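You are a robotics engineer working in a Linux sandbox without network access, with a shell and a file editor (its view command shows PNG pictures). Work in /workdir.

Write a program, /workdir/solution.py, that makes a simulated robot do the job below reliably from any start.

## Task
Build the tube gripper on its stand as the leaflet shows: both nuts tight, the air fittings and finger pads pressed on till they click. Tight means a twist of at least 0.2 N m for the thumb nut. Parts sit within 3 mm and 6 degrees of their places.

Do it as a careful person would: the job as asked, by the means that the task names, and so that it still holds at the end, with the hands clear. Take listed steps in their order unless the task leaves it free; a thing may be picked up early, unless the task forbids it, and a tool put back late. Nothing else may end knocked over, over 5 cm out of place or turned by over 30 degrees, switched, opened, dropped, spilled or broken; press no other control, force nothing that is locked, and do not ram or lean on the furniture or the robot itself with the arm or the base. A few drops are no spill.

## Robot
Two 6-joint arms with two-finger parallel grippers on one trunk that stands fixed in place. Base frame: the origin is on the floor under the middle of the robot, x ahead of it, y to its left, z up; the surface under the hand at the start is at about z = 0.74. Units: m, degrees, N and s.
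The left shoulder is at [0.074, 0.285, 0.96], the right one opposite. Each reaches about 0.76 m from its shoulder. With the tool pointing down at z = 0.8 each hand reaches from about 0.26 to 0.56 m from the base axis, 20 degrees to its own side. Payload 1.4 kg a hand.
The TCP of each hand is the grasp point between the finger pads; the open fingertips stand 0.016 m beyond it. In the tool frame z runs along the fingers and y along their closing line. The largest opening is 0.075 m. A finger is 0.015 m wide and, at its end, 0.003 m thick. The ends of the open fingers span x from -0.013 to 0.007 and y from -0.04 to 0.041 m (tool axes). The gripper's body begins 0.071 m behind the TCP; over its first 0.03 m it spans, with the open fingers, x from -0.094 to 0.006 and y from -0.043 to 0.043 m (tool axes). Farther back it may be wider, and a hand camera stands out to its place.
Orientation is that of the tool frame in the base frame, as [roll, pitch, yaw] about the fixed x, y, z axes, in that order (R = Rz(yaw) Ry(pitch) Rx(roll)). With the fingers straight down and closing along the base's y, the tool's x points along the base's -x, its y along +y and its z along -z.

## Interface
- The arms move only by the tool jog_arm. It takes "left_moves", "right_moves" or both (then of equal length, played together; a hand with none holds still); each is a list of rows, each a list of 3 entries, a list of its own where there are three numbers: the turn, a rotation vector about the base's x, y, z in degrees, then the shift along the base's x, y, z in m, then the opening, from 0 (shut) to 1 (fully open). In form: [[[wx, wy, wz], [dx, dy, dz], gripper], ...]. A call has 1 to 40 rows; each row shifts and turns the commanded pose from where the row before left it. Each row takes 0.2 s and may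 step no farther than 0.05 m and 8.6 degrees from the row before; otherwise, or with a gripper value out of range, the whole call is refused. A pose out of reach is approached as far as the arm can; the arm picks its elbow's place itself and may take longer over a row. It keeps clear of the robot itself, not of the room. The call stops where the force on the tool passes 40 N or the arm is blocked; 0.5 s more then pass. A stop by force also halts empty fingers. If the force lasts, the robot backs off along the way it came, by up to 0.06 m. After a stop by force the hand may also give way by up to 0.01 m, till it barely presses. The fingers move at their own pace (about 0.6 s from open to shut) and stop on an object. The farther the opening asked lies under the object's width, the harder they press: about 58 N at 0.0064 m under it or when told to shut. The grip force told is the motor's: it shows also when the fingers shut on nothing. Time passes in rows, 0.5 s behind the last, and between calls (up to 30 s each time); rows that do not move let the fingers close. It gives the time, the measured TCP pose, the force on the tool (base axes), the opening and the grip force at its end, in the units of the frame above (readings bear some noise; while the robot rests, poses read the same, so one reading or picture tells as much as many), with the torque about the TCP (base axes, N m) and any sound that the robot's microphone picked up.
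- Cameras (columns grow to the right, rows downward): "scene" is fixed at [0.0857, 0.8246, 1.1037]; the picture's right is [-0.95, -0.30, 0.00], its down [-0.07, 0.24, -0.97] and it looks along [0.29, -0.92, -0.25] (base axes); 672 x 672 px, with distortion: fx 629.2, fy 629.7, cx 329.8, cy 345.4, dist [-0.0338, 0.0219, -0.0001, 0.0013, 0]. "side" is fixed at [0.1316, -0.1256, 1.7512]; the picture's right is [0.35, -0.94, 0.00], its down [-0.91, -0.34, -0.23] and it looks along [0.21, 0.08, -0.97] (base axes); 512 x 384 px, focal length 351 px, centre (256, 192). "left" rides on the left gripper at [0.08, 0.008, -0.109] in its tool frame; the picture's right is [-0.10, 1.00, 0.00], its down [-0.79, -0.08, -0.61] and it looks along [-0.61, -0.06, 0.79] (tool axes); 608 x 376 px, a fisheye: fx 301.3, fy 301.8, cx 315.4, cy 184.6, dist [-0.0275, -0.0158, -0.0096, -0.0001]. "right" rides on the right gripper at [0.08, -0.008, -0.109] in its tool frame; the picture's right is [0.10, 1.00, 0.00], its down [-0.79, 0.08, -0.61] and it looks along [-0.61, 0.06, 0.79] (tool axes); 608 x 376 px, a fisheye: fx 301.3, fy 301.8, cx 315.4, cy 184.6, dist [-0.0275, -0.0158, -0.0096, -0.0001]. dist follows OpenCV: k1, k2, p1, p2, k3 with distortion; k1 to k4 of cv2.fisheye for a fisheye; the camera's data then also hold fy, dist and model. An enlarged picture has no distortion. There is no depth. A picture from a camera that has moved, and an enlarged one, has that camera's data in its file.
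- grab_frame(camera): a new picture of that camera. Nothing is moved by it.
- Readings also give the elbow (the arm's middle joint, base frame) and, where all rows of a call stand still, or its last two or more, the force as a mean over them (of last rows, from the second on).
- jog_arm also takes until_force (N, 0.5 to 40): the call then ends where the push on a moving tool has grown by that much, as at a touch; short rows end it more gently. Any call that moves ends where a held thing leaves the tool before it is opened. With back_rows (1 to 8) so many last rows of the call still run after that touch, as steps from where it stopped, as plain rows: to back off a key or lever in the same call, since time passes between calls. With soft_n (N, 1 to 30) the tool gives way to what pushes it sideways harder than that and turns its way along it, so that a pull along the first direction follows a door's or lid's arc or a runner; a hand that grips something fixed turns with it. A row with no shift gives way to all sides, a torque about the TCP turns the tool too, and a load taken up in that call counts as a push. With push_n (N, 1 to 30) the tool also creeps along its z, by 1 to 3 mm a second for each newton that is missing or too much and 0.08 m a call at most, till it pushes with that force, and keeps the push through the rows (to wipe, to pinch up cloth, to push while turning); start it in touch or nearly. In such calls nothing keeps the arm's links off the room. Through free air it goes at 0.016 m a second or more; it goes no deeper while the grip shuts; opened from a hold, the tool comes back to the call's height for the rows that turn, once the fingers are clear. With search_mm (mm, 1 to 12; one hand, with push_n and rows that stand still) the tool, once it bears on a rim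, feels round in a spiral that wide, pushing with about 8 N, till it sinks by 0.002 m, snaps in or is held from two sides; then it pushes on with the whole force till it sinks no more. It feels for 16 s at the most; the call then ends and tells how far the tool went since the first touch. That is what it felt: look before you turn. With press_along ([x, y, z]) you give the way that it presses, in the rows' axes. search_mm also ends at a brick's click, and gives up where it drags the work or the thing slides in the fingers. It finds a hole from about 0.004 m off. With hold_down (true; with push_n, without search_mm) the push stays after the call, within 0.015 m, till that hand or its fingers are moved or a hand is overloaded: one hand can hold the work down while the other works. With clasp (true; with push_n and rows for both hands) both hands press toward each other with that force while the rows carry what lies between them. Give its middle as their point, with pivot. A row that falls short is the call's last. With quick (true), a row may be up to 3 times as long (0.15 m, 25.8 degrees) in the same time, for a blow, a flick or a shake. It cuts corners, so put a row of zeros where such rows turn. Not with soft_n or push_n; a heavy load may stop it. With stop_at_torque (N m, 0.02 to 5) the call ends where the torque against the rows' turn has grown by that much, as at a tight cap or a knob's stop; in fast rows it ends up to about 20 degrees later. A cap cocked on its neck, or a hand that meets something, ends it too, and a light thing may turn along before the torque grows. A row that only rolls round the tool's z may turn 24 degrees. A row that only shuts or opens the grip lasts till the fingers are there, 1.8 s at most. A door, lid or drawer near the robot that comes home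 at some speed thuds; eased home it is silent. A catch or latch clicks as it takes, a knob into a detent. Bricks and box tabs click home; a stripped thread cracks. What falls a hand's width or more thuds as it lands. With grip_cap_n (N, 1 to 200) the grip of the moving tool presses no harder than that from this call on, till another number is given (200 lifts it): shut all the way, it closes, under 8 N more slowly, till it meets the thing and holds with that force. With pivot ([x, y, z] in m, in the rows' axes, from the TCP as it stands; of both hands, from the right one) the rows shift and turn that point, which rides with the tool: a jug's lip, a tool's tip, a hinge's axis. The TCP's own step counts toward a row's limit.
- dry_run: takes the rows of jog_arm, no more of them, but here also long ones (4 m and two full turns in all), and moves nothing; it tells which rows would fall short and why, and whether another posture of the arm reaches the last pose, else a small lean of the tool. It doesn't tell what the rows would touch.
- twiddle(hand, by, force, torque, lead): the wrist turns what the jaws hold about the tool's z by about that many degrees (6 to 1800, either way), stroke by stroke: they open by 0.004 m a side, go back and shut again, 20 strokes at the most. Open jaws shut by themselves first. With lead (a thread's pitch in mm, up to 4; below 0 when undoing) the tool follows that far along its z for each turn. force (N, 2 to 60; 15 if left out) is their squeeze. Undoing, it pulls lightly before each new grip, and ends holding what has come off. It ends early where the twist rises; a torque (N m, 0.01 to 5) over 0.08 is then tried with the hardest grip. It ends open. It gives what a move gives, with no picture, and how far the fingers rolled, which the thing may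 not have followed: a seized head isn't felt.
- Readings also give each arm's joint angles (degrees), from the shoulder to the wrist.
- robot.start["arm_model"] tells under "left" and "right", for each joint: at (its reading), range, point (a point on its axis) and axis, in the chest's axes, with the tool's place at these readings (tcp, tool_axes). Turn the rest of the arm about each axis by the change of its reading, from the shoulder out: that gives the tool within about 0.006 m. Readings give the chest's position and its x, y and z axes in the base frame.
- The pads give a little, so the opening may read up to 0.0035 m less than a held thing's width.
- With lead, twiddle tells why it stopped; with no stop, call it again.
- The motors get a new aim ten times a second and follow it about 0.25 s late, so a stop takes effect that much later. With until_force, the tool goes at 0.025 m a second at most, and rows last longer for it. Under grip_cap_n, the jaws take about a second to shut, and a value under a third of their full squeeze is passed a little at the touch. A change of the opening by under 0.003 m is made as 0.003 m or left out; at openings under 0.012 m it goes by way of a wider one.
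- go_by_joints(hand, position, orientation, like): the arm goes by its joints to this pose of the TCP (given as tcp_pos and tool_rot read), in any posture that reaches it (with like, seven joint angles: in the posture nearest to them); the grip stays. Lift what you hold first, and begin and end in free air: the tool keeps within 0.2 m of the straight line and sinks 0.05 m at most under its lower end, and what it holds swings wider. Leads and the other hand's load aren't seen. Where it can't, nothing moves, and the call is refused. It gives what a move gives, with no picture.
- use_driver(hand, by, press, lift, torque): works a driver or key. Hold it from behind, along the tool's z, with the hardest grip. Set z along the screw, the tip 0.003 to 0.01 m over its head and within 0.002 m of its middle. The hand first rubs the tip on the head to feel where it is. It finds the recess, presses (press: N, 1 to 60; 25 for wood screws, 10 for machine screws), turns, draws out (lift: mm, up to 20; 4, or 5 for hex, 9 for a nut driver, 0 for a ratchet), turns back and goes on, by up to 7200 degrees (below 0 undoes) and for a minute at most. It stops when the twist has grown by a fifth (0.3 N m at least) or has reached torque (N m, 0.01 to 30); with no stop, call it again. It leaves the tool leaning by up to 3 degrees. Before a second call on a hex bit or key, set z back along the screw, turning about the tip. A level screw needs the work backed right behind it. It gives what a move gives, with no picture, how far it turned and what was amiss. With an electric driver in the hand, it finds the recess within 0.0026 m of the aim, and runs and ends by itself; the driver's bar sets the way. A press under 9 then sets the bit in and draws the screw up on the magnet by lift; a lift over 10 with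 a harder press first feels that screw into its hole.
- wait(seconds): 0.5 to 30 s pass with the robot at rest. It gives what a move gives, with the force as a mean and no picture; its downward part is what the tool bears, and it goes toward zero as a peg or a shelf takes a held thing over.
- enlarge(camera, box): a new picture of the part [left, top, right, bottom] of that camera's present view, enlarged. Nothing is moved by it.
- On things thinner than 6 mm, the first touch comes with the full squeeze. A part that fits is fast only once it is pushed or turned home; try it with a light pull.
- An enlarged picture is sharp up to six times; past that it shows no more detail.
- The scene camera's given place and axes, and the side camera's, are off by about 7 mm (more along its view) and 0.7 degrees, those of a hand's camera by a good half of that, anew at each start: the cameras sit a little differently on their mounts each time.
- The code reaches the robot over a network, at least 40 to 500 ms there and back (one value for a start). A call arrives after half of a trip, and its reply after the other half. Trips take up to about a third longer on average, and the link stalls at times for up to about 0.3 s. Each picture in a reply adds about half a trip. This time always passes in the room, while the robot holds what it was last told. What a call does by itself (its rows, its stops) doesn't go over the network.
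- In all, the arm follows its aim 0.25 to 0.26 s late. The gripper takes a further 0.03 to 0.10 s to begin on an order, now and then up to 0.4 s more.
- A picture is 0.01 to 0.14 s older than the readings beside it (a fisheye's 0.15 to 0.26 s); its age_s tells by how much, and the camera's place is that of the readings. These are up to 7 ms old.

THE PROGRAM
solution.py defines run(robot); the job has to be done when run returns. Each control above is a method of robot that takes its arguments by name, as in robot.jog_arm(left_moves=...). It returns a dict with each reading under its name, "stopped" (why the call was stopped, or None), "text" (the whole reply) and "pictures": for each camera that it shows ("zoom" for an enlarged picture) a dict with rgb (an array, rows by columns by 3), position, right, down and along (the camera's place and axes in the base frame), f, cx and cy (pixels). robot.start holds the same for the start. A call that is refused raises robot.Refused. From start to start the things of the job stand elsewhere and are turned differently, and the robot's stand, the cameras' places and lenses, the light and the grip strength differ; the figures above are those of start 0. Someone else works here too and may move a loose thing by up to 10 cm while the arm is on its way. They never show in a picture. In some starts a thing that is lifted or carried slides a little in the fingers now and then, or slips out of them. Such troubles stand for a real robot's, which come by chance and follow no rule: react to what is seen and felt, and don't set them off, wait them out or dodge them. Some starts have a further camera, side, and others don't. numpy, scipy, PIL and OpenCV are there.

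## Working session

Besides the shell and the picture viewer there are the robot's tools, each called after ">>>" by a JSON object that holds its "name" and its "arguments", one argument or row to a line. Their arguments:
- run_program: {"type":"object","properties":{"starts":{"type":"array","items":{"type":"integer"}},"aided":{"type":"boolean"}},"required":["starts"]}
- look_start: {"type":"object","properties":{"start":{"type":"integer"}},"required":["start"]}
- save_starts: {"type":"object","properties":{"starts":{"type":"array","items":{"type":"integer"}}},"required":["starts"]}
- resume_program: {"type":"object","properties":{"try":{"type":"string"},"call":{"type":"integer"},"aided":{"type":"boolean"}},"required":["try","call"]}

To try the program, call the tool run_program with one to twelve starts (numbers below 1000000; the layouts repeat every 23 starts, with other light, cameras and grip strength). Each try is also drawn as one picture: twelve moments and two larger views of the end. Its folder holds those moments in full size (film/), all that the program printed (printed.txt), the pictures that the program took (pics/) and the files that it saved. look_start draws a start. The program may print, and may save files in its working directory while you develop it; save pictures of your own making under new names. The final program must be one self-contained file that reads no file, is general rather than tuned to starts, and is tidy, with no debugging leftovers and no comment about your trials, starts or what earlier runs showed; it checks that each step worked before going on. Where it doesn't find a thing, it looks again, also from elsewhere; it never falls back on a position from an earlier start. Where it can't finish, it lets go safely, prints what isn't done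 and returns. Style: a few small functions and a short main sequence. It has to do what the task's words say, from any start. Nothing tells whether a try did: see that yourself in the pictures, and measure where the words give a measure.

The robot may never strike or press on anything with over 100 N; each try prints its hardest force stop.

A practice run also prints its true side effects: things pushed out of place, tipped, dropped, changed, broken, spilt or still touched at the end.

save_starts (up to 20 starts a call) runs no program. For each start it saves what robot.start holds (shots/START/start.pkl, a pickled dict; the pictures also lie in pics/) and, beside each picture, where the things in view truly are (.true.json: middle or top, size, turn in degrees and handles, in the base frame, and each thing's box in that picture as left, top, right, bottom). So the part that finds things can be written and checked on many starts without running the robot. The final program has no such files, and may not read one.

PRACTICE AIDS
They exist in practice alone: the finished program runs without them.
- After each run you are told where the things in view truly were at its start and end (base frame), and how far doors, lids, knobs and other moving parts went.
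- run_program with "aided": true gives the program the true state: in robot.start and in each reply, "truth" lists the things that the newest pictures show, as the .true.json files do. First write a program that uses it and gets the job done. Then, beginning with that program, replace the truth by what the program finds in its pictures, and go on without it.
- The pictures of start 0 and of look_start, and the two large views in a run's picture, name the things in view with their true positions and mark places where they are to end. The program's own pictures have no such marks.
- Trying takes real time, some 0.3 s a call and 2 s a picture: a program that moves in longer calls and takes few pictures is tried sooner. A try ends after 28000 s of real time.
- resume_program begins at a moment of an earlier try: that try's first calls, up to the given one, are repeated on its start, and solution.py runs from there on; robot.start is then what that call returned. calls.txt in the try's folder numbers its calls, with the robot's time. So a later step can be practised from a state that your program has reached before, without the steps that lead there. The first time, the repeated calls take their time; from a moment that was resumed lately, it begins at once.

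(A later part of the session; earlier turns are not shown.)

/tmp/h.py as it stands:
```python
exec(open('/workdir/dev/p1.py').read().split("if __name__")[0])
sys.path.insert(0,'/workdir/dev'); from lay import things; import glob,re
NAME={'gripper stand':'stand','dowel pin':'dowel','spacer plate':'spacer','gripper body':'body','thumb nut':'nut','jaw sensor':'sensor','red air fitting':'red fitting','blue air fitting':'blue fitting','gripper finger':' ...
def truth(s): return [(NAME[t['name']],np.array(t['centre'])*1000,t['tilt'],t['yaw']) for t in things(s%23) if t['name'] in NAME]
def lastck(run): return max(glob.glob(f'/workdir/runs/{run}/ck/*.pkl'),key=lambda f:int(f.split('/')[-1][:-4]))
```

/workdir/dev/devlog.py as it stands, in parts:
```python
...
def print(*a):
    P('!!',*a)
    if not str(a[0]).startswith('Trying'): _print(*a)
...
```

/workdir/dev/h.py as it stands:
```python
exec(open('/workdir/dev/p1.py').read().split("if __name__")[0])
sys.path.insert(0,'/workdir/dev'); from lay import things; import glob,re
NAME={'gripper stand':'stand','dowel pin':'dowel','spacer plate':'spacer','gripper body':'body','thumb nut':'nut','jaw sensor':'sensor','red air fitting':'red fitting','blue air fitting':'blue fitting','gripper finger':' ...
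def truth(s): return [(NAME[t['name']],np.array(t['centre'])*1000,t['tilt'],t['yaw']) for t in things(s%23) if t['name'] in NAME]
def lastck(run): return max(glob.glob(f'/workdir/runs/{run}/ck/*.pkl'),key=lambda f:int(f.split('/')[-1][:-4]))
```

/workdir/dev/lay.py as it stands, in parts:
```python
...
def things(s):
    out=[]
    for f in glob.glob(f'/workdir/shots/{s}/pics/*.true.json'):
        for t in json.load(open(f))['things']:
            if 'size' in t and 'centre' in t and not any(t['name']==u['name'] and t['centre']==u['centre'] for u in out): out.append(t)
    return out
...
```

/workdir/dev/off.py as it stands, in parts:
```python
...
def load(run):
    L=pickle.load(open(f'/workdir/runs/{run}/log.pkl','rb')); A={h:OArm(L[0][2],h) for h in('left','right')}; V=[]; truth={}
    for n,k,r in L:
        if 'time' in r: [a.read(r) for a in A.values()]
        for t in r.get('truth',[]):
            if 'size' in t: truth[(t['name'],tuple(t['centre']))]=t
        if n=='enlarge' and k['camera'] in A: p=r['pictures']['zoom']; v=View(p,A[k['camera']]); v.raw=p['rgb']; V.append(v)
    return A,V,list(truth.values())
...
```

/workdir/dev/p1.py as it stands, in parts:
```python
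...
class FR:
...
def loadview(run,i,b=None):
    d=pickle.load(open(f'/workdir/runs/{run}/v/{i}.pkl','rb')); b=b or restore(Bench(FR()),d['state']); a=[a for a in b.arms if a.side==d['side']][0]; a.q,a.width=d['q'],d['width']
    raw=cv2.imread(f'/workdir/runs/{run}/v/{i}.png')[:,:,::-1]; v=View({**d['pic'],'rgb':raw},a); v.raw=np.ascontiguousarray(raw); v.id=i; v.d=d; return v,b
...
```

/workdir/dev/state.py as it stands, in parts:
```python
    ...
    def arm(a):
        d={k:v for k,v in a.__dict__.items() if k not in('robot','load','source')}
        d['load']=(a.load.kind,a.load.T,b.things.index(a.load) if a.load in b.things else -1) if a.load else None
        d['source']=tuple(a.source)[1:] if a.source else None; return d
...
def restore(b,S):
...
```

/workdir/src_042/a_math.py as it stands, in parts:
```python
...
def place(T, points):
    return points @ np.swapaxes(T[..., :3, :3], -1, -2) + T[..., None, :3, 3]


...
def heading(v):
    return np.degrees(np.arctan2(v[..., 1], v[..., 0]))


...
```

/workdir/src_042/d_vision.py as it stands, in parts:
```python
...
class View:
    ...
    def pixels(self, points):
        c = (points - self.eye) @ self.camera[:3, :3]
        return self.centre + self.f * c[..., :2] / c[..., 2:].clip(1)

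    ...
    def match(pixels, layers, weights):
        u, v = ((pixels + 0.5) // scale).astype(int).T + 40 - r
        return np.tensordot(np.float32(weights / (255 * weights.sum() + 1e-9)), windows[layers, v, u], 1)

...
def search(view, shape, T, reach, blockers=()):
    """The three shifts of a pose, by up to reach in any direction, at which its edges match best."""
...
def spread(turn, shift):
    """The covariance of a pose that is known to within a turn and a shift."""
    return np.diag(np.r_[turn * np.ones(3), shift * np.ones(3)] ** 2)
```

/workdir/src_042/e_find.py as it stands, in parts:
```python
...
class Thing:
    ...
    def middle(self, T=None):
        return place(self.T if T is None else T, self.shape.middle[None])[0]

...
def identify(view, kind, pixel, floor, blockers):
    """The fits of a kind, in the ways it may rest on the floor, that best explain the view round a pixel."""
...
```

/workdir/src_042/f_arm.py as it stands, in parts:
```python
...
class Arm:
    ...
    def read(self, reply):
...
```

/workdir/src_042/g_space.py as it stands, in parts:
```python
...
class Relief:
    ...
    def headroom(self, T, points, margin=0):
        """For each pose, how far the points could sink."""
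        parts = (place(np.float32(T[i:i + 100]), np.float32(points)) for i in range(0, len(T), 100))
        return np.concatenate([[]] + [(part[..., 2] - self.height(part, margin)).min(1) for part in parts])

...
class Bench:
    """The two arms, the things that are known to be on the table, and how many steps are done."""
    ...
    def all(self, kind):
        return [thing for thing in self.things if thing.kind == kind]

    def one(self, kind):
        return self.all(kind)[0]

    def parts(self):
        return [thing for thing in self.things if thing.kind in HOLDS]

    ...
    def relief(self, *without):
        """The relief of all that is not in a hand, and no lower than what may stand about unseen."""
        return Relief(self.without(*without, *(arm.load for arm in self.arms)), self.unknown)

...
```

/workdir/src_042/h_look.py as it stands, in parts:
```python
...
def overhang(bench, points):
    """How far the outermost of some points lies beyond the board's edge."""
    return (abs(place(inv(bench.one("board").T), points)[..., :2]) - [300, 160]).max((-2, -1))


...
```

View /tmp/m.png

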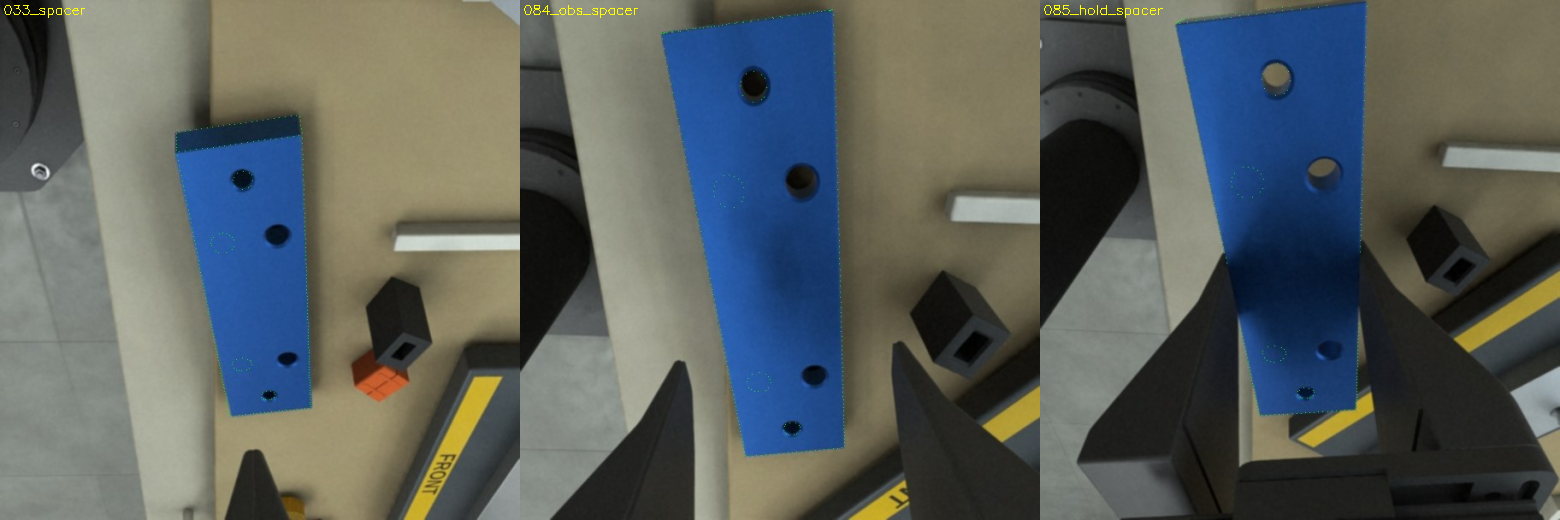

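```bash
cd /workdir; awk -F'[][ ]' -v A=760 -v B=2000 '{n=$2+0} (n>=A&&n<=B)' runs/042_start58/log.txt | cut -c1-200 | grep -v "stand v" | head -120
```

```text
[762 1418s c296]     push [-0.  -0.  -1.5] left [-0.9 -1.1  2.2] F [2.0, 0.9, 1.5] w 18.4
[765 1421s c297] plan pad [326.   3. 760.] left skew [-0.  0. -0.] w 20 open 36.0 36.0 tilt 45.0 45.0 q [-44.  28. 139. -31.  10.  17.] [  7.  33.  95.  58.  44. -78.] final
[765 1421s c297] - pick
[769 1434s c298]    obs pad v 147 sup 0.77 col 0.97 turn [-0.2  0.7  0.2] shift [ 2.4 -3.   0.5]
[778 1443s c298]    hold pad v 148 sup 0.78 col 0.84 turn [-0.6 -1.3  0.3] shift [-0.4 -0.2 -0.6]
[784 1454s c300]    hold pad v 150 sup 0.75 col 0.89 turn [-0.   0.3  0. ] shift [0. 0. 0.]
[791 1462s c301]     push [-0. -0. -7.] left [0.3 0.8 1.8] F [-0.7, 0.2, 7.8] w 19.2
[792 1463s c301]     push [ -0.  -0. -10.] left [0.1 0.5 2.5] F [0.6, 0.3, 12.0] w 19.4
[793 1464s c301]     push [-0. -0. -7.] left [-0.2 -0.3 -0.5] F [-1.7, -0.7, 7.1] w 19.4
[795 1466s c301]    > heard: snap
[796 1468s c301]    > heard: pop
[796 1468s c301]     push_home moved [-0.  -1.2  0. ]
[801 1476s c302] sighted pad [ 0.7 -0.3 -0.3  0.2  1.1  0.5]
[801 1476s c302] DONE pad failures 0 169s
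[801 1476s c302] CHECK step 13 pad 801
[801 1476s c302] - insert
[801 1476s c327] plan pad [231. 192. 751.] left skew [-0.  0. -0.] w 16 open 27.0 32.0 tilt 46.0 30.0 q [ -6.  13. 167. -16.  43.  72.] [-66.  48.  98.  38. -31.  88.] ('stage', array([324.,   2., 753
[801 1476s c327] - pick
[804 1506s c327]    obs pad v 153 sup 0.00 col 0.00 turn [-0.  0. -0.] shift [0. 0. 0.]
[813 1524s c334] inspect pad True v 156 [231.2 192.7 750.6] moved 0.5 tilt 91.0 sup 0.85 col 0.91 credit 0.45
[816 1534s c334]    > stopped in row 6 (left hand): the force on the tool passed its limit at 40 N (the readings are from after the stop); the commanded pose is now the measured one
[816 1534s c334] - recover
[816 1534s c334] !! Trying again: the left arm stopped: stopped in row 6 (left hand): the force on the tool passed its limit at 40 N (the readings are from after the stop); the commanded pose is now t
[818 1538s c334] - survey
[820 1540s c334]    anchor before [ 0.5 -0.1 -0.6  0.3  0.1  0.3] after [ 0.  0. -0.  0.  0.  0.]
[823 1545s c334] review dropped []
[848 1580s c337] review dropped []
[858 1604s c347] inspect pad True v 168 [231.2 192.3 750.6] moved 2.7 tilt 91.0 sup 0.85 col 0.90 credit 0.45
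[858 1604s c347] - insert
[858 1604s c372] plan pad [231. 192. 751.] left skew [-0.  0.  0.] w 16 open 27.0 32.0 tilt 46.0 30.0 q [ -6.  13. 168. -16.  43.  72.] [-66.  48.  98.  38. -31.  88.] ('stage', array([324.,   2., 753
[858 1604s c372] - pick
[861 1636s c372]    obs pad v 169 sup 0.00 col 0.00 turn [-0.  0.  0.] shift [0. 0. 0.]
[870 1656s c381] inspect pad True v 172 [231.  192.2 750.6] moved 0.2 tilt 91.0 sup 0.86 col 0.91 credit 0.46
[876 1670s c381] - recover
[876 1670s c381] !! Trying again: the fingers do not get down beside the pad
[878 1672s c381] - survey
[881 1677s c381] review dropped []
[890 1697s c396] inspect pad True v 176 [239.2 194.4 751.8] moved 2.2 tilt 94.0 sup 0.52 col 0.87 credit 0.12
[890 1697s c397] - insert
[890 1697s c419] plan pad [239. 194. 752.] left skew [-0.  0.  0.] w 16 open 32.0 32.0 tilt 7.0 0.0 q [-41.  13. 148.  13.  -4.  42.] [-52.  48.  84.  48.  -1.  44.] ('stage', array([326.,  -7., 760.]
[890 1697s c419] - pick
[893 1730s c419]    obs pad v 177 sup 0.84 col 0.99 turn [-3.5  0.7  3.5] shift [ 0.5 -0.9 -0.9]
[903 1741s c419]    hold pad v 178 sup 0.85 col 0.87 turn [0.7 0.2 0.6] shift [ 1.   0.2 -1.2]
[903 1741s c419] - put_down
[906 1745s c420]    hold pad v 179 sup 0.77 col 0.95 turn [ 0.1 -0.   0. ] shift [ 0.1  0.1 -0.3]
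[909 1748s c420]     push [-0.  -0.  -1.5] left [0.  1.  2.6] F [0.3, -0.2, 3.2] w 14.3
[912 1752s c448] plan pad [325.   4. 762.] left skew [ 0. -0. -0.] w 16 open 32.0 32.0 tilt 45.0 30.0 q [-36.  30. 129.  -9.  34.  49.] [-32.  59.  75.  62.  25. -53.] ('stage', array([328.,   5., 753
[912 1752s c448] - pick
[915 1783s c448]    obs pad v 180 sup 0.61 col 0.96 turn [ 1.   1.9 -0.7] shift [ 0.8 -0.4 -0.2]
[923 1791s c448]    hold pad v 181 sup 0.86 col 0.86 turn [-1.5  0.2  0. ] shift [-0.9  0.4  0. ]
[923 1791s c448] - put_down
[926 1797s c449]    hold pad v 182 sup 0.62 col 0.96 turn [ 0.1 -0.  -0.1] shift [-0.8 -0.  -0.3]
[929 1800s c449]     push [-0.  -0.  -1.5] left [ 0.5 -0.3  4.1] F [-2.6, 0.9, 3.2] w 14.4
[932 1804s c450] plan pad [326.   3. 764.] left skew [ 0.  0. -0.] w 16 open 32.0 32.0 tilt 15.0 15.0 q [-48.  40.  98.  40. -16. -73.] [-21.  29.  81.  58.  -7. -17.] final
[932 1804s c450] - pick
[935 1808s c450]    obs pad v 183 sup 0.87 col 0.99 turn [ 0.9  0.2 -0.2] shift [ 3.1  0.2 -2.3]
[942 1815s c450]    hold pad v 184 sup 0.82 col 0.84 turn [-1.3 -0.5 -0.3] shift [-1.6 -0.4  0.7]
[948 1824s c452]    hold pad v 186 sup 0.83 col 0.83 turn [ 0.1  0.  -0. ] shift [-0.1 -0.   0.1]
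[956 1833s c455]    > heard: snap
[956 1833s c455]     push [-0. -0. -7.] left [ 1.7 -0.4 -0. ] F [4.8, -1.2, 8.3] w 15.2
[957 1834s c455]     push [ -0.  -0. -10.] left [ 1.1 -1.9  1. ] F [-5.9, 3.1, 7.5] w 15.2
[958 1835s c455]     push [-0. -0. -7.] left [ 1.5 -0.5 -0.6] F [-9.1, 3.7, 3.3] w 15.2
[959 1836s c455]     push_home moved [-0.1  1.1 -1. ]
[964 1842s c456] sighted pad [ 0.4 -0.3  0.3  0.3  0.7 -0.8]
[964 1842s c456] DONE pad failures 2 365s
[964 1842s c456] !! The gripper is built.
[964 1842s c456] - recover
[966 1847s c456] END
```

```bash
cd /workdir; awk -F'[][ ]' -v A=716 -v B=800 '{n=$2+0} (n>=A&&n<=B)' runs/042_start59/log.txt | cut -c1-200 | grep -v "stand v" | head -60; grep -n "red fitting" runs/042_start59/log.txt | head -5 | cut -c1-200
```

```text
[716 1443s c295] sighted sensor [-0.6 -0.4 -0.  -0.1 -0.1 -1.2]
[716 1443s c295] DONE sensor failures 0 79s
[716 1443s c295] CHECK step 8 red fitting 716
[716 1443s c295] - insert
[716 1443s c300] plan red fitting [642.   9. 754.] left skew [-0. -0. -0.] w 13.7 open 24.7 29.7 tilt 45.0 60.0 q [-20.  72.  52.  22.  31.  92.] [ -3.  48.  96.  47.  60. -74.] final
[716 1443s c300] - pick
[719 1454s c300]    obs red fitting v 135 sup 0.71 col 0.73 turn [1.2 0.8 2.2] shift [ 3.3 -2.9 -3.4]
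[726 1461s c301] - recover
[726 1461s c301] !! Trying again: the fingers do not get down beside the red fitting
[728 1464s c301] - survey
[731 1469s c301] review dropped []
[735 1480s c303] inspect red fitting True v 137 [644.8   5.7 750.3] moved 3.6 tilt 91.0 sup 0.70 col 0.82 credit 0.30
[735 1480s c303] - insert
[735 1480s c307] plan red fitting [645.   6. 750.] left skew [-0. -0.  0.] w 13.7 open 26.2 29.7 tilt 38.0 0.0 q [-20.  71.  56.  16.   3. -87.] [ -8.  24. 130.  26.   1. -95.] ('stage', array([343., 
[735 1480s c307] - pick
[739 1497s c308]    obs red fitting v 138 sup 0.79 col 0.80 turn [-0.4 -0.4 -0.9] shift [ 1.2  1.9 -0.2]
[748 1508s c308] - recover
[748 1508s c308] !! Trying again: the fingers missed the red fitting
[748 1508s c308] - survey
[751 1514s c308] review dropped []
[776 1545s c312] review dropped []
6:[108 238s c102] inspect red fitting True v 33 [642.1   9.1 753.8] moved 3.1 tilt 91.0 sup 0.88 col 0.81 credit 0.48
218:[716 1443s c295] CHECK step 8 red fitting 716
220:[716 1443s c300] plan red fitting [642.   9. 754.] left skew [-0. -0. -0.] w 13.7 open 24.7 29.7 tilt 45.0 60.0 q [-20.  72.  52.  22.  31.  92.] [ -3.  48.  96.  47.  60. -74.] final
222:[719 1454s c300]    obs red fitting v 135 sup 0.71 col 0.73 turn [1.2 0.8 2.2] shift [ 3.3 -2.9 -3.4]
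224:[726 1461s c301] !! Trying again: the fingers do not get down beside the red fitting
```

```bash
cd /workdir; cat src/f_arm.py; python dev/raw.py 042_start58 789 799 | cut -c1-260; grep -l "heard: pop" runs/04[0-2]*/log.txt runs/03*/log.txt; grep -h "heard:" runs/04[12]*/log.txt | sed 's/.*heard/heard/' | sort | uniq -c
```

```text
# ---------------------------------------------------------------- the arms

class Arm:
    """One arm: what it reads, what it was last told, what it holds, and the corrections found by calibration."""

    def __init__(self, robot, side):
        self.robot, self.side, self.sign = robot, side, 1 if side == "left" else -1
        self.base, self.rest = np.array([60, 300 * self.sign, 960]), np.array([50 * self.sign, -12, 108, 72, 0, 0])
        self.offset, self.footing, self.board_colour = np.zeros(6), np.eye(4), np.array([130, 120, 95])
        self.load, self.hold, self.clarity, self.source = None, None, 0, None
        self.opening, self.adrift, self.clicks, self.mishaps, self.straightest = 75, False, 0, [], STRAIGHTEST
        self.read(robot.start)
        self.relax()
        self.told, picture = self.tool(self.q), robot.start["pictures"][side]
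        axes = Rotation.from_matrix(np.c_[picture["right"], picture["down"], picture["along"]])
        self.mount = inv(self.tool(self.q)) @ pose(axes.as_rotvec(degrees=True), 1000 * np.array(picture["position"]))

    def read(self, reply):
        turn = Rotation.from_euler("xyz", reply[self.side + "_tool_rot"], degrees=True).as_rotvec(degrees=True)
        self.q = joints(self.base, pose(turn, 1000 * np.array(reply[self.side + "_tcp_pos"])))
        self.width = 1000 * reply[self.side + "_width"]
        self.clicks += any(sound in str(reply.get("heard")) for sound in ("snap", "click"))
        if self.load:
            self.load.T = self.tool(self.q) @ self.hold
        return reply

    def holds(self):
        return self.load and self.width > self.source.width - 4.5

    def relax(self):
        """Makes the pose that the arm has got to the one that it is meant to have."""
        self.goal, self.bias = self.q, np.zeros(6)

    def tool(self, q):
        return self.footing @ frames(self.base, q + self.offset)[-1]

    def reach(self, T):
        return joints(self.base, inv(self.footing) @ T) - self.offset

    def leeway(self, q):
        """Degrees to the nearest joint limit, or to where the elbow is too straight to be steady."""
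        elbow = 0.6 * (q[..., 2] - self.straightest)
        return np.nan_to_num(np.minimum(np.minimum(q - LOW, HIGH - q).min(-1), elbow), nan=-99)

    def strain(self, q, point, force, twist):
        """How far the soft joints give to a force at a point and a twist."""
        chain = self.footing @ np.array(frames(self.base, q + self.offset))
        axes = (chain[:6, :3, :3] @ AXES[..., None])[..., 0]
        return (axes * (np.cross(point - chain[:6, :3, 3], force) + twist)).sum(1) / STIFFNESS

    def command(self, q, force=(0, 0, 0), twist=(0, 0, 0)):
        """What the joints must be told so that at q they carry the load and exert a force and a twist with it."""
        point = self.load.middle(self.tool(q) @ self.hold) if self.load else self.tool(q)[:3, 3]
        force = force + Z * (KINDS[self.load.kind].weight if self.load else 0)
        return np.clip(q + self.bias + self.strain(q, point, force, twist), LOW + [0, 0, 14, 0, 0, 0], HIGH)

    def under_load(self):
        """The tool's pose while it pushes on something: the links bend a little beyond what the joints read."""
        return self.tool(self.q - 0.08 * (joints(self.base, self.told) - self.command(self.q)))

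    def anchor(self):
        """In free air, makes sure again of what the joints are told."""
        reply = self.read(self.robot.wait(seconds=0.5))
        self.told, self.adrift = frames(self.base, self.q)[-1], False
        position, turn, angles = (reply[self.side + name] for name in ("_tcp_pos", "_tool_rot", "_joint angles"))
        with contextlib.suppress(self.robot.Refused):
            self.read(self.robot.go_by_joints(hand=self.side, position=position, orientation=turn, like=angles))

    def row(self, q):
        """The row that leads on to a command. It is rounded here as the robot would, so that no error adds up."""
        T = frames(self.base, q)[-1]
        turn = Rotation.from_matrix(T[:3, :3] @ self.told[:3, :3].T).as_rotvec(degrees=True).round(2)
        shift = ((T - self.told)[:3, 3] / 1000).round(4)
        self.told = pose(turn, self.told[:3, 3] + 1000 * shift) @ at(*-self.told[:3, 3]) @ self.told
        return [turn.tolist(), shift.tolist(), self.opening / 75]

    def drive(self, *commands, pace=40, quick=False):
        """Runs through commands: joint angles, at pace mm a row, or an opening. Gives the last reply."""
        if any(np.isnan(command).any() for command in commands):
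            raise Trouble(f"a pose is beyond the {self.side} arm's reach")
        rows, last = [], joints(self.base, self.told)
        for command in commands:
            if np.ndim(command) == 0:
                self.opening = min(command, 75)
                rows.append([[0, 0, 0], [0, 0, 0], self.opening / 75])
            else:
                poses = frames(self.base, np.linspace(last, command, 11))[-1]
                turn, shift = 10 * norm(gap(poses[:-1], poses[1:]).reshape(-1, 2, 3), axis=2).max(0)
                count = 1 + int(max(turn / (16 if quick else 8.3), shift / pace))
                rows += map(self.row, np.linspace(last, command, count + 1)[1:])
                last = command
        for i in range(0, len(rows), 40):
            reply = self.read(self.robot.jog_arm(**{self.side + "_moves": rows[i:i + 40]}, quick=quick))
            if reply["stopped"] or "out of reach" in reply["text"]:
                self.told, self.adrift = frames(self.base, self.q)[-1], True
                self.relax()
                raise Stopped(f"the {self.side} arm stopped: {reply['stopped'] or 'out of reach'}")
        return reply

    def glide(self, T, pace=20, force=(0, 0, 0)):
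        """Moves the tool straight to a pose."""
        start = self.tool(self.goal)
        way = gap(start, T)
        shares = np.linspace(0, 1, 2 + int(norm(way[3:]) / pace))[1:, None]
        path = self.reach(start @ nudge(shares * way))
        commands = [self.command(q, share * force) for q, share in zip(path, shares)]
        if not np.isnan(path).any():
            self.goal = path[-1]
        return self.drive(*commands, pace=max(pace, 12))

    def settle(self, T, within, tries=3, pace=20):
        """Moves to a pose in free air and works off what friction and sag leave."""
        self.glide(T, pace)
        for _ in range(tries):
            if norm((T - self.tool(self.q))[:3, 3] * [1, 1, 0.5]) < within:
                break
            self.bias = np.clip(self.bias + 0.6 * (self.goal - self.q), -3, 3)
            self.drive(self.command(self.goal))

    def shoot(self, point, radius):
        """A view of the ball round a point, taken at rest."""
        self.read(self.robot.wait(seconds=0.5))
        seen = place(inv(self.tool(self.q) @ self.mount), point[None])[0]
        u, v = np.clip([315, 185] + 297 * np.radians(angle(seen, Z)) * unit(seen[:2]), 40, [568, 336])
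        half = np.clip(297 * np.arctan(radius / norm(seen)), 40, min(150, u, 608 - u))
        box = [int(u - half), int(v - min(half, v, 376 - v)), int(u + half), int(v + min(half, v, 376 - v))]
        return View(self.robot.enlarge(camera=self.side, box=box)["pictures"]["zoom"], self)


789 1459.5 l 1 d [ 0.1  0.1 -1.4] o0 p [437.9 200.8 927.2] F [-3.6 -1.6  0.5] T [0.02, 0.01, -0.05] w18.5  
790 1460.4 l 1 d [ 0.4 -0.3 -0.2] o0 p [438.1 200.3 926.8] F [-2.7 -0.2  0.6] T [0.0, 0.0, 0.01] w18.5  
791 1461.8 l 4 d [ -8.6   9.9 -41.3] o0 p [438.3 201.7 914.3] F [-0.7  0.2  7.8] T [0.04, 0.07, -0.03] w19.2  
792 1462.9 l 2 d [ -4.2   4.7 -12.5] o0 p [437.9 201.7 913.5] F [ 0.6  0.3 12. ] T [0.03, -0.03, 0.0] w19.4  
793 1463.9 l 2 d [ 4.3 -4.7 14.5] o0 p [437.9 200.6 914.2] F [-1.7 -0.7  7.1] T [-0.08, -0.03, 0.03] w19.4  
794 1465.2 l 3 d [ -4.2   4.7 -12. ] o0 p [437.7 200.7 913.8] F [ 0.4 -0.2 10. ] T [-0.09, -0.01, -0.05] w19.4  
795 1466.4 l 3 d [ -6.1   6.6 -15.5] o0 p [437.2 200.5 912.8] F [ 2.3  1.2 12.2] T [-0.34, 0.17, -0.23] w19.4  snap
796 1468.0 l 5 d [ 18.7 -21.3  56.8] o0 p [438.5 198.8 916.4] F [-2.  -0.8  0.3] T [0.0, -0.02, 0.0] w19.4  pop
797 1469.5 l 3 d [-0.5 -1.2  1.1] o36 p [438.3 199.5 915.7] F [1.5 1.  0.9] T [0.0, 0.0, 0.0] w36.4  
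798 1470.6 l 2 d [-0.2  0.3 35.1] o36 p [437.4 199.3 947.7] F [-0.8  0.4 -1.2] T [0.01, -0.05, 0.01] w36.4  
799 1475.2 l 17 d [-6.  -0.6 35.1] o0 p [430.9 199.9 983.1] F [-3.3  1.5 -1.3] T [-0.06, 0.0, 0.04] w0.0  
runs/040_start28/log.txt
runs/042_start53/log.txt
runs/042_start58/log.txt
runs/036_start16/log.txt
runs/036_start3/log.txt
runs/036_start7/log.txt
runs/039_start31/log.txt
      2 heard: pop
     89 heard: snap
```

```bash
cd /workdir; for r in 040_start28 042_start53 036_start16 036_start3 036_start7 039_start31; do echo "== $r"; grep -B4 -A9 "heard: pop" runs/$r/log.txt | cut -c1-150 | grep -v "^--" | grep -E "heard|sighted|DONE|push_home|press|insert"; done
```

```text
== 040_start28
[1247 2064s c430]    > heard: snap
[1249 2067s c430]    > heard: pop
[1249 2067s c430]     push_home moved [-0.8  0.8 -0.5]
[1250 2068s c430]    > heard: snap
[1254 2075s c432] sighted pad [-0.5  0.  -0.1 -0.7  0.7 -1.6]
[1254 2075s c433] DONE pad failures 0 92s
== 042_start53
[785 1570s c301]    > heard: snap
[787 1573s c301]    > heard: pop
[787 1573s c301]     push_home moved [ 0.4 -1.3  0. ]
[788 1574s c301]    > heard: snap
[793 1587s c304] sighted pad [ 0.2  1.  -0.7 -0.3  0.3 -0.4]
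[793 1587s c304] DONE pad failures 0 58s
== 036_start16
[1033 1896s c281]    > heard: snap
[1041 1908s c281]    > heard: pop
[1041 1908s c281]     push_home moved [-0.9  0.2 -0.4]
[1042 1909s c281]    > heard: snap
[1047 1917s c282] sighted pad [-0.9 -0.4 -0.7  0.4  0.4 -0.5]
[1047 1917s c283] DONE pad failures 0 94s
== 036_start3
[1052 1819s c280]    > heard: pop
[1074 1855s c286] sighted pad None
[1074 1855s c286] - insert
[1199 2021s c298]    > heard: pop
[1219 2050s c305] sighted pad None
[1219 2050s c305] - insert
== 036_start7
[901 1668s c230]    > heard: snap
[908 1679s c230]     push_home moved [ 2.4 -1.8  0.8]
[909 1680s c230]    > heard: pop
[915 1694s c232] sighted pad [-0.1  1.3  0.1 -1.   0.6  0.3]
[915 1694s c232] DONE pad failures 0 68s
== 039_start31
[1027 2073s c217]    > heard: snap
[1029 2076s c217]    > heard: pop
[1029 2076s c217]     push_home moved [-0.2  0.3  0.9]
[1030 2078s c217]    > heard: snap
[1034 2085s c218] sighted pad [-1.5 -0.1 -0.6  0.5  0.4 -0.9]
[1034 2085s c218] DONE pad failures 0 91s
[1034 2085s c218] - insert
```

```bash
cd /workdir; rm -f /tmp/m.png; ls runs/042_start59/s | grep -i -E "^(033|13[5-9]|14[0-9])"; python dev/mont.py 4 400 runs/042_start59/s/033*.jpg runs/042_start59/s/135*.jpg runs/042_start59/s/137*.jpg runs/042_start59/s/138*.jpg runs/042_start59/v/139.png runs/042_start59/v/136.png; python dev/raw.py 042_start59 719 749 | cut -c1-150; cat src/g_space.py
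```

```text
033_redfitting.jpg
135_obs_redfitting.jpg
137_redfitting.jpg
138_obs_redfitting.jpg
720 1455.2 l 2 d [ 15.2  -6.5 -18.3] o25 p [635.4  31.9 793.8] F [-5.1  1.6  0.5] T [-0.03, -0.04, 0.08] w25.0  
721 1456.0 l 1 d [ 0.1  0.2 -1.7] o25 p [634.4  32.5 789.2] F [-5.1  1.5  0.6] T [0.04, -0.01, 0.04] w25.0  
722 1456.9 l 1 d [ 0.8 -0.1  0.9] o25 p [636.7  31.8 792.3] F [-3.1  0.  -0.2] T [-0.01, -0.01, 0.0] w25.0  
723 1458.7 l 6 d [ 17.   -6.4 -30. ] o25 p [655.4  24.5 767.8] F [-4.3  1.7  2.4] T [0.03, 0.06, 0.03] w25.0  
724 1459.6 l 1 d [-1.5  0.7 -4.2] o25 p [656.2  24.5 768.2] F [ 7.5 -2.2  1.7] T [0.1, 0.09, 0.07] w25.0  
725 1460.5 l 1 d [-1.9  0.7 -4.3] o25 p [656.4  24.8 767.7] F [ 3.7 -1.9  0.3] T [0.04, 0.09, 0.1] w25.0  
726 1461.4 l 1 d [-2.2  0.6 -4.1] o25 p [655.6  23.8 766.7] F [-13.8   4.6   5. ] T [0.04, -0.06, -0.02] w25.0  
727 1462.7 l 3 d [ 7.6 -4.2 19.3] o25 p [656.2  23.6 768.2] F [ 0.9 -0.8  0.7] T [0.0, 0.04, 0.0] w25.0  
728 1463.8 l 2 d [-14.9   5.6  25. ] o25 p [640.8  30.3 789.5] F [13.2 -4.3 -2.6] T [0.06, 0.14, 0.05] w25.0  
729 1467.5 l 13 d [-112.3   37.2  115.3] o0 p [531.6  66.7 904.3] F [ 5.8 -1.  -0.6] T [-0.05, -0.05, -0.1] w0.0  
732 1473.6 l 17 d [-325.8  403.4  101. ] o0 p [ 204.8  471.  1008.4] F [2.7 2.3 2. ] T [0.0, -0.03, -0.01] w0.0  
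733 1479.2 r 23 d [ 410.7  485.4 -174.6] o0 p [612.8  14.3 835.6] F [-11.1  -6.6  -0.4] T [-0.01, -0.08, -0.01] w0.0  
736 1491.2 r 22 d [-410.7 -485.4  174.6] o0 p [ 203.9 -471.  1008.1] F [ 2.2 -3.3  2.5] T [0.01, -0.04, 0.06] w0.0  
737 1496.1 l 20 d [ 412.8 -430.3 -204.3] o26 p [614.   41.6 805.3] F [-9.3  3.4  1.5] T [0.07, 0.02, -0.04] w26.1  
740 1498.4 l 1 d [ 10.8  -2.1 -15.3] o26 p [623.2  37.6 789.1] F [-9.8  3.5  1.9] T [0.02, 0.05, -0.04] w26.1  
741 1499.3 l 1 d [ 1.7  0.  -0.4] o26 p [626.5  37.6 790.1] F [-4.1  1.5  0.7] T [0.01, -0.04, 0.03] w26.1  
742 1501.5 l 7 d [ 21.9  -8.4 -30.1] o26 p [650.6  28.7 763.8] F [-12.6   4.7   4.3] T [-0.01, -0.08, 0.04] w26.1  
743 1502.5 l 1 d [-1.3  0.3 -3.2] o26 p [651.3  27.6 764.7] F [ 8.7 -2.7  0.2] T [0.14, 0.12, 0.02] w26.1  
744 1503.4 l 1 d [-1.9  0.9 -3.7] o26 p [651.   27.7 763.5] F [-7.9  3.1  3.3] T [0.06, -0.04, 0.02] w26.1  
745 1504.2 l 1 d [-1.7  0.8 -3.1] o26 p [650.9  27.4 763.2] F [-4.1  1.7  4.7] T [0.11, -0.01, 0.04] w26.1  
746 1505.3 l 1 d [0 0 0] o0 p [652.3  26.9 764.2] F [-1.8  1.2  1.7] T [-0.09, -0.08, -0.01] w0.0  
747 1506.7 l 3 d [ 7.4 -4.3 16.3] o26 p [652.9  26.8 764.8] F [-0.7  0.1 -0.2] T [0.0, -0.03, 0.02] w26.1  
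748 1507.8 l 2 d [-19.2   7.2  25. ] o26 p [633.   34.7 786.1] F [ 9.7 -2.9 -2.4] T [0.03, 0.1, 0.03] w26.1  
749 1512.5 l 18 d [-104.2   33.6  117.8] o0 p [530.5  67.6 911.1] F [0.1 0.  1.7] T [0.01, -0.01, -0.03] w0.0  
# ---------------------------------------------------------------- free space

def cells(points):
    """The rows and columns of the 2 mm grid that covers the table."""
    rows, columns = points[..., 0] * 0.5 + 50.5, points[..., 1] * 0.5 + 400.5
    return rows.astype(int).clip(0, 549), columns.astype(int).clip(0, 799)


@functools.cache
def hand_points(width):
    """Points on the hand: closely spaced ones near the fingertips, and coarser ones on the rest."""
    solids = hand(width).solids
    shapes = Shape(solids[:4], step=3.5), Shape(solids[4:], step=9)
    return [np.float32(np.vstack([shape.corners, shape.edges[:, :3], shape.faces[:, :3]])) for shape in shapes]


class Relief:
    """The height of whatever is topmost, all over the table."""

    def __init__(self, things, least=TABLE):
        self.maps = {0: np.full((550, 800), least, np.float32)}
        for thing in things:
            for (corners, _), planes in zip(thing.shape.solids, thing.planes()):
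                rows, columns = cells(place(thing.T, corners))
                window = np.s_[rows.min():rows.max() + 1, columns.min():columns.max() + 1]
                ground = 2.0 * np.moveaxis(np.mgrid[window], 0, -1) - [100, 800]
                slope = planes[:, 2] + 1e-9
                levels = -(ground @ planes[:, :2].T + planes[:, 3]) / slope
                top, bottom = levels[..., slope > 0].min(-1), levels[..., slope < 0].max(-1)
                self.maps[0][window] = np.maximum(self.maps[0][window], np.where(top > bottom, top, 0))

    def height(self, points, margin=0):
        """The greatest height within the margin of each point; the least one for a margin below zero."""
        if margin not in self.maps:
            disc = cv2.getStructuringElement(cv2.MORPH_ELLIPSE, (abs(margin) | 1,) * 2)
            self.maps[margin] = (cv2.dilate if margin > 0 else cv2.erode)(self.maps[0], disc)
        return self.maps[margin][cells(points)]

    def headroom(self, T, points, margin=0):
        """For each pose, how far the points could sink."""
        parts = (place(np.float32(T[i:i + 100]), np.float32(points)) for i in range(0, len(T), 100))
        return np.concatenate([[]] + [(part[..., 2] - self.height(part, margin)).min(1) for part in parts])

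    def clears(self, T, width, margin, above=0):
        """For each tool pose, whether the hand keeps that margin sideways and that height above things."""
        tips, rest = hand_points(round(width))
        free = np.ones(len(T), bool)
        for points, more in ((tips[:32], 0), (rest[::8], 4), (tips, 0), (rest, 4)):
            free[free] = self.headroom(T[free], points, margin + more) > above + more
        return free


def free(arm, relief, T, margin, *widths):
    """For each tool pose, whether the load and the hand, at any opening between the widths, keep the margin."""
    least, most = (end(widths or [arm.width]) for end in (min, max))
    fine = np.all([relief.clears(T, width, margin, margin) for width in (*np.arange(least, most - 4, 14), most)], 0)
    return fine & (relief.headroom(T @ arm.hold, arm.load.shape.edges[::3, :3], margin) > margin) if arm.load else fine


def route(arm, relief, goal, width):
    """Joint poses that lead to the goal, with the arm raised at the shoulder or the elbow as far as need be."""
    def clear(start, end, margin):
        poses = arm.tool(np.linspace(start, end, 3 + int(abs(end - start).max() / 3)))
        return free(arm, relief, poses, margin, width) * 1

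    lifts = np.array([[0, 5, 11, 0, 19, 30, 0], [0, 0, 0, 14, 0, 0, 32]]).T @ -np.eye(6)[1:3]
    ways = [[lift for lift in lifts if not lift.any() or arm.leeway(q + lift) >= min(-5, arm.leeway(q))
             and np.diff(clear(q, q + lift, 0)).min() >= 0] for q in (arm.goal, goal)]
    for margin, (first, last) in itertools.product((16, 8, 2), sorted(itertools.product(*ways), key=norm)):
        if clear(arm.goal + first, goal + last, margin).all():
            return [q + lift for q, lift in ((arm.goal, first), (goal, last)) if lift.any()] + [goal]
    raise Trouble(f"the {arm.side} arm has no free way")


class Bench:
    """The two arms, the things that are known to be on the table, and how many steps are done."""

    def __init__(self, robot):
        self.arms = [Arm(robot, side) for side in ("left", "right")]
        self.things, self.done, self.failures = [Thing("robot", np.eye(4))], 0, 0
        self.astray, self.touched = False, False
        self.unknown, self.sought, self.phantoms, self.dice = TALLEST, None, [], np.random.default_rng(0)

    def all(self, kind):
        return [thing for thing in self.things if thing.kind == kind]

    def one(self, kind):
        return self.all(kind)[0]

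    def parts(self):
        return [thing for thing in self.things if thing.kind in HOLDS]

    def without(self, *things):
        return [thing for thing in self.things if thing not in things]

    def relief(self, *without):
        """The relief of all that is not in a hand, and no lower than what may stand about unseen."""
        return Relief(self.without(*without, *(arm.load for arm in self.arms)), self.unknown)

    def lacks(self, kind):
        return len(self.all(kind)) < sum(step.kind == kind for step in STEPS[self.done:])

    def travel(self, arm, goal, opening=None):
        """Takes an arm to a joint pose in free air, with the other one out of its way."""
        for other in self.arms:
            if other is not arm and abs(other.goal - other.rest).max() > 5:
                self.swing(other, other.rest)
        self.swing(arm, goal, opening)

    def swing(self, arm, goal, opening=None):
        if np.isnan(goal).any():
            raise Trouble(f"a pose is beyond the {arm.side} arm's reach")
        if arm.adrift:
            arm.anchor()
        relief, change = self.relief(), [] if opening in (None, arm.opening) else [opening]
        early = bool(change and free(arm, relief, arm.tool(arm.q)[None], 4, arm.width, opening)[0])
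        stops, arm.bias = route(arm, relief, goal, opening if early else arm.width), np.zeros(6)
        arm.drive(*change * early, *map(arm.command, stops), *change * (not early), pace=30 if arm.load else 45)
        arm.goal = goal
```

View /tmp/m.png

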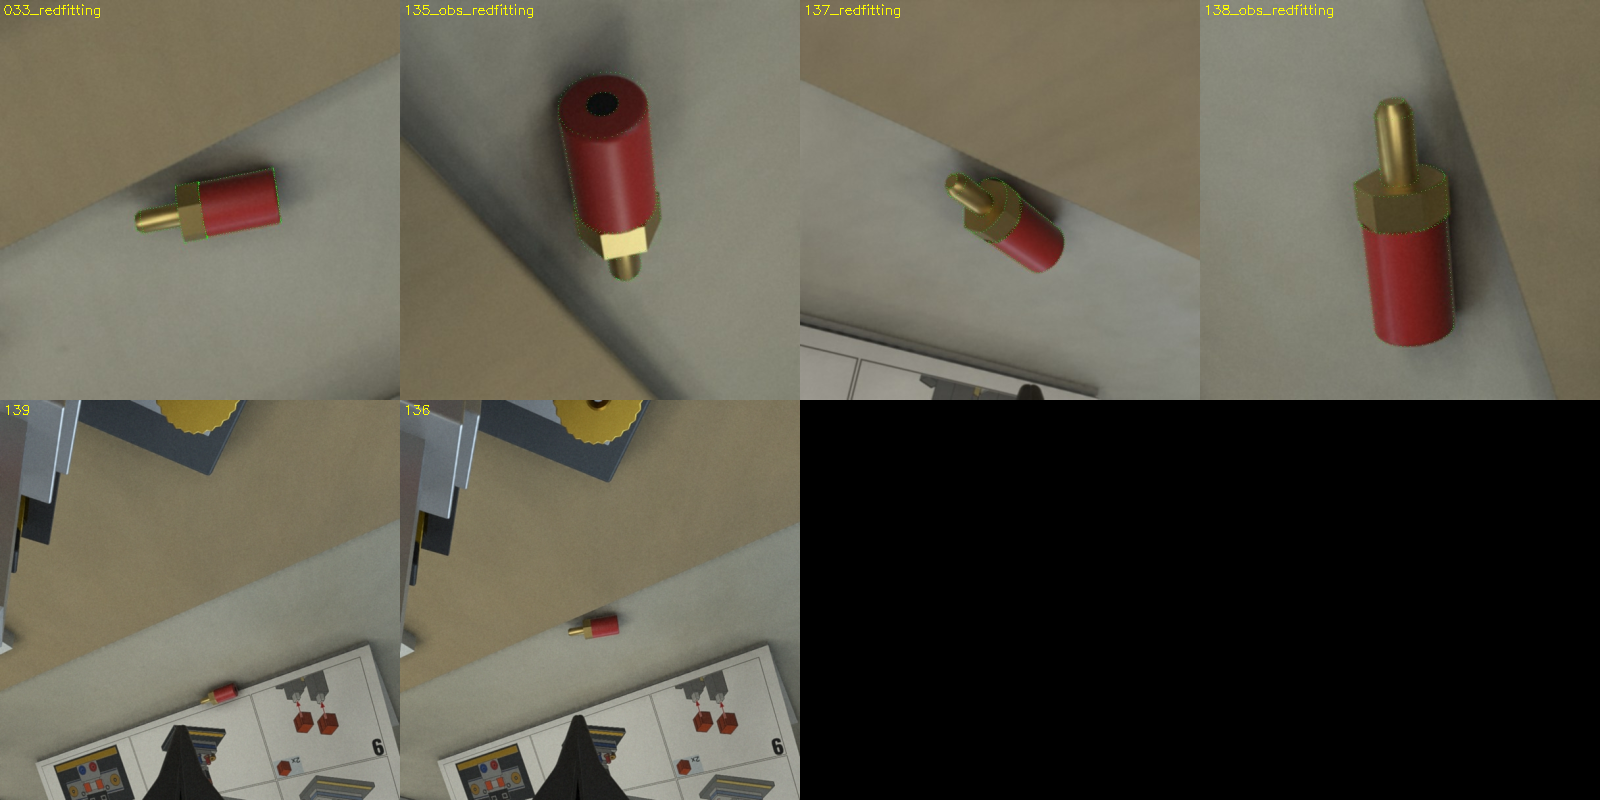

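```bash
cd /workdir; cat > /tmp/a.py <<'E'
exec(open('/workdir/dev/h.py').read())
run='042_start59'
print([ (t['name'],np.round(np.array(t['centre'])*1000,1),t['yaw']) for t in things(13) if t['name'] in('gripper stand','red air fitting') or 'board' in t['name'] or 'mat' in t['name']], set(t['name'] for t in things(13)))
for i in (33,135,137,138):
    v,b=loadview(run,i); bd=b.one('board')
    if i==33: print('board',bd.T[:3,3],heading(bd.T[:3,0]),'stand',b.one('stand').T[:3,3])
    th=b.all('red fitting')
    if not th:
        fits=identify(v,'red fitting',v.pixels(v.d['point'][None])[0],745,()); T=fits[0].T
    else: T=th[0].T
    f=match(v,Thing('red fitting',T),[],8,spread(5,20)); t=Thing('red fitting',f.T)
    print(i,v.arm.side,'eye',v.eye,'free fit',t.middle(),'sup',round(f.support,2),'sd',np.sqrt(np.diag(f.cov))[3:],'overhang',overhang(b,t.middle()[None]),overhang(b,place(t.T,t.shape.corners)[:,None]).min())
    g=match(v,bd,[t],8,spread([0.01,0.01,0.01],[6,6,0.1])); print('   board shift',(inv(bd.T)@g.T)[:3,3],g.support)
E
python /tmp/a.py; grep -n "^BOARD\|^TABLE\|BOARD =" src/a_math.py
```

```text
[('gripper stand', array([497.,  21., 782.]), -90.0), ('red air fitting', array([651.,  17., 747.]), -18.0)] {'blue air fitting', 'dowel pin', 'jaw sensor', 'thumb nut', 'finger pad', 'gripper finger', 'spacer plate', 'sample label', 'gripper stand', 'gripper body', 'red air fitting'}
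board [465.54  14.12 749.96] -91.77350174920994 stand [500.3   13.83 782.06]
33 left eye [ 421.12  119.64 1017.66] free fit [640.9    9.34 755.13] sup 0.85 sd [0.84 0.69 0.04] overhang 15.426035116093942 6.230878390616056
   board shift [0.   2.36 0.  ] 0.9043158083004325
135 left eye [634.66 155.37 858.98] free fit [645.1    9.8  753.05] sup 0.71 sd [0.24 0.13 0.31] overhang 19.61062096161237 10.48756729892051
   board shift [0.   0.29 0.  ] 0.6981871181736087
137 right eye [494.96 -69.15 852.81] free fit [643.2    4.95 751.39] sup 0.7 sd [0.48 0.57 0.58] overhang 17.85990165024515 8.701524020392924
   board shift [0.   2.86 0.  ] 0.9809170384566807
138 left eye [515.39  -9.77 890.17] free fit [644.06   7.43 752.19] sup 0.8 sd [0.39 0.24 0.16] overhang 18.643490934703493 9.576759066735747
   board shift [-0.    2.22  0.  ] 0.9853522422357758
16:TABLE, BOARD, TALLEST = 740, 750, 870
```

```bash
cd /workdir; grep -h "Trying again" runs/04[012]_*/log.txt | sed 's/.*Trying again: //; s/stopped in row.*//' | sort | uniq -c | sort -rn; cat > /tmp/a.py <<'E'
exec(open('/workdir/dev/h.py').read())
import collections
out=collections.defaultdict(list)
for run in sorted(glob.glob('/workdir/runs/04[12]_*')):
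    log=open(run+'/log.txt').read()
    m=re.search(r'CHECK surveyed (\d+)',log)
    b=restore(Bench(FR()),pickle.load(open(f'{run}/ck/{m[1]}.pkl','rb')))
    for t in b.parts():
        out[t.kind].append(b.relief(t).headroom(t.T[None],t.shape.edges[:,:3],-4)[0])
for k,v in out.items(): print(k,np.sort(v).round(1)[::max(1,len(v)//24)])
E
python /tmp/a.py
```

```text
     18 no hand gets at the nut
     18 no grip gets the nut to its place
     10 the left arm stopped: 
      7 no red fitting is to be seen
      5 the sensor has slid too far in the fingers
      3 the spacer does not go in
      2 the fingers missed the blue fitting
      2 no grip gets the dowel to its place
      1 the sensor does not go in
      1 the right arm stopped: 
      1 the pad is not where it was
      1 the pad does not come into a suitable grip
      1 the nut has slid too far in the fingers
      1 the fingers missed the red fitting
      1 the fingers do not get down beside the red fitting
      1 the fingers do not get down beside the pad
      1 the dowel jams
      1 the dowel is not where it was
body [0.6 0.9 1.3 1.5 1.5 1.6 1.6 1.6 1.6 1.7 1.9 2.  2.1 2.1 2.1 2.2 2.2 2.3 2.3 2.5 2.7 3.1 3.4 4.5]
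spacer [-0.1  0.2  0.5  0.5  0.5  0.5  0.5  0.6  0.6  1.4  1.4  1.5  1.6  1.6  1.6  1.8  1.9  2.   2.2  2.8  2.8  3.   3.   3. ]
red fitting [0.5 0.9 1.  1.  1.1 1.1 1.1 1.5 1.7 2.  2.2 2.2 2.4 2.4 2.5 2.6 2.7 3.  3.  3.  3.  3.  3.  6.7]
blue fitting [0.5 0.5 1.  1.2 1.4 1.7 1.8 2.1 2.1 2.3 2.4 2.6 2.6 2.7 2.9 3.  3.  3.  3.  3.  3.  3.  3.1 5. ]
pad [-1.1 -0.7  0.   0.5  0.5  0.5  0.5  0.5  0.5  0.5  0.5  0.5  0.5  0.5  0.5  0.5  0.5  0.5  0.5  0.6  0.8  1.1  1.4  2. ]
nut [-3.7 -2.1  0.   0.5  0.5  0.5  0.5  0.5  0.5  0.5  0.5  0.5  0.5  0.5  0.5  0.5  0.5  0.6  0.8  1.4  1.7  2.1  2.3  3. ]
sensor [-14.5 -14.5 -14.5 -14.5 -14.5 -14.4 -14.3 -14.1 -14.  -13.9 -13.8 -13.7 -13.6 -13.6 -13.5 -13.4 -13.4 -13.3 -13.2 -13.1 -12.9 -12.8 -12.8 -12.1]
finger [-3.  -0.4 -0.   0.5  0.5  0.5  0.5  0.5  0.5  0.5  0.5  0.5  0.5  0.5  0.5  0.5  0.5  0.7  0.8  0.8  1.   1.1  1.4  2.6]
dowel [-4.9 -1.2 -0.8  0.5  0.5  0.5  0.5  0.5  0.5  0.5  0.5  0.5  0.7  0.8  0.9  1.1  1.2  1.2  1.2  1.3  1.4  1.6  1.7  1.8  1.9  2.   2.2  2.2  2.2  2.2  2.2  2.4  2.7  2.8  2.9  3.   3.
  3.   3.   3.   3.   3.1  3.1  3.3  3.4 12.6]
```

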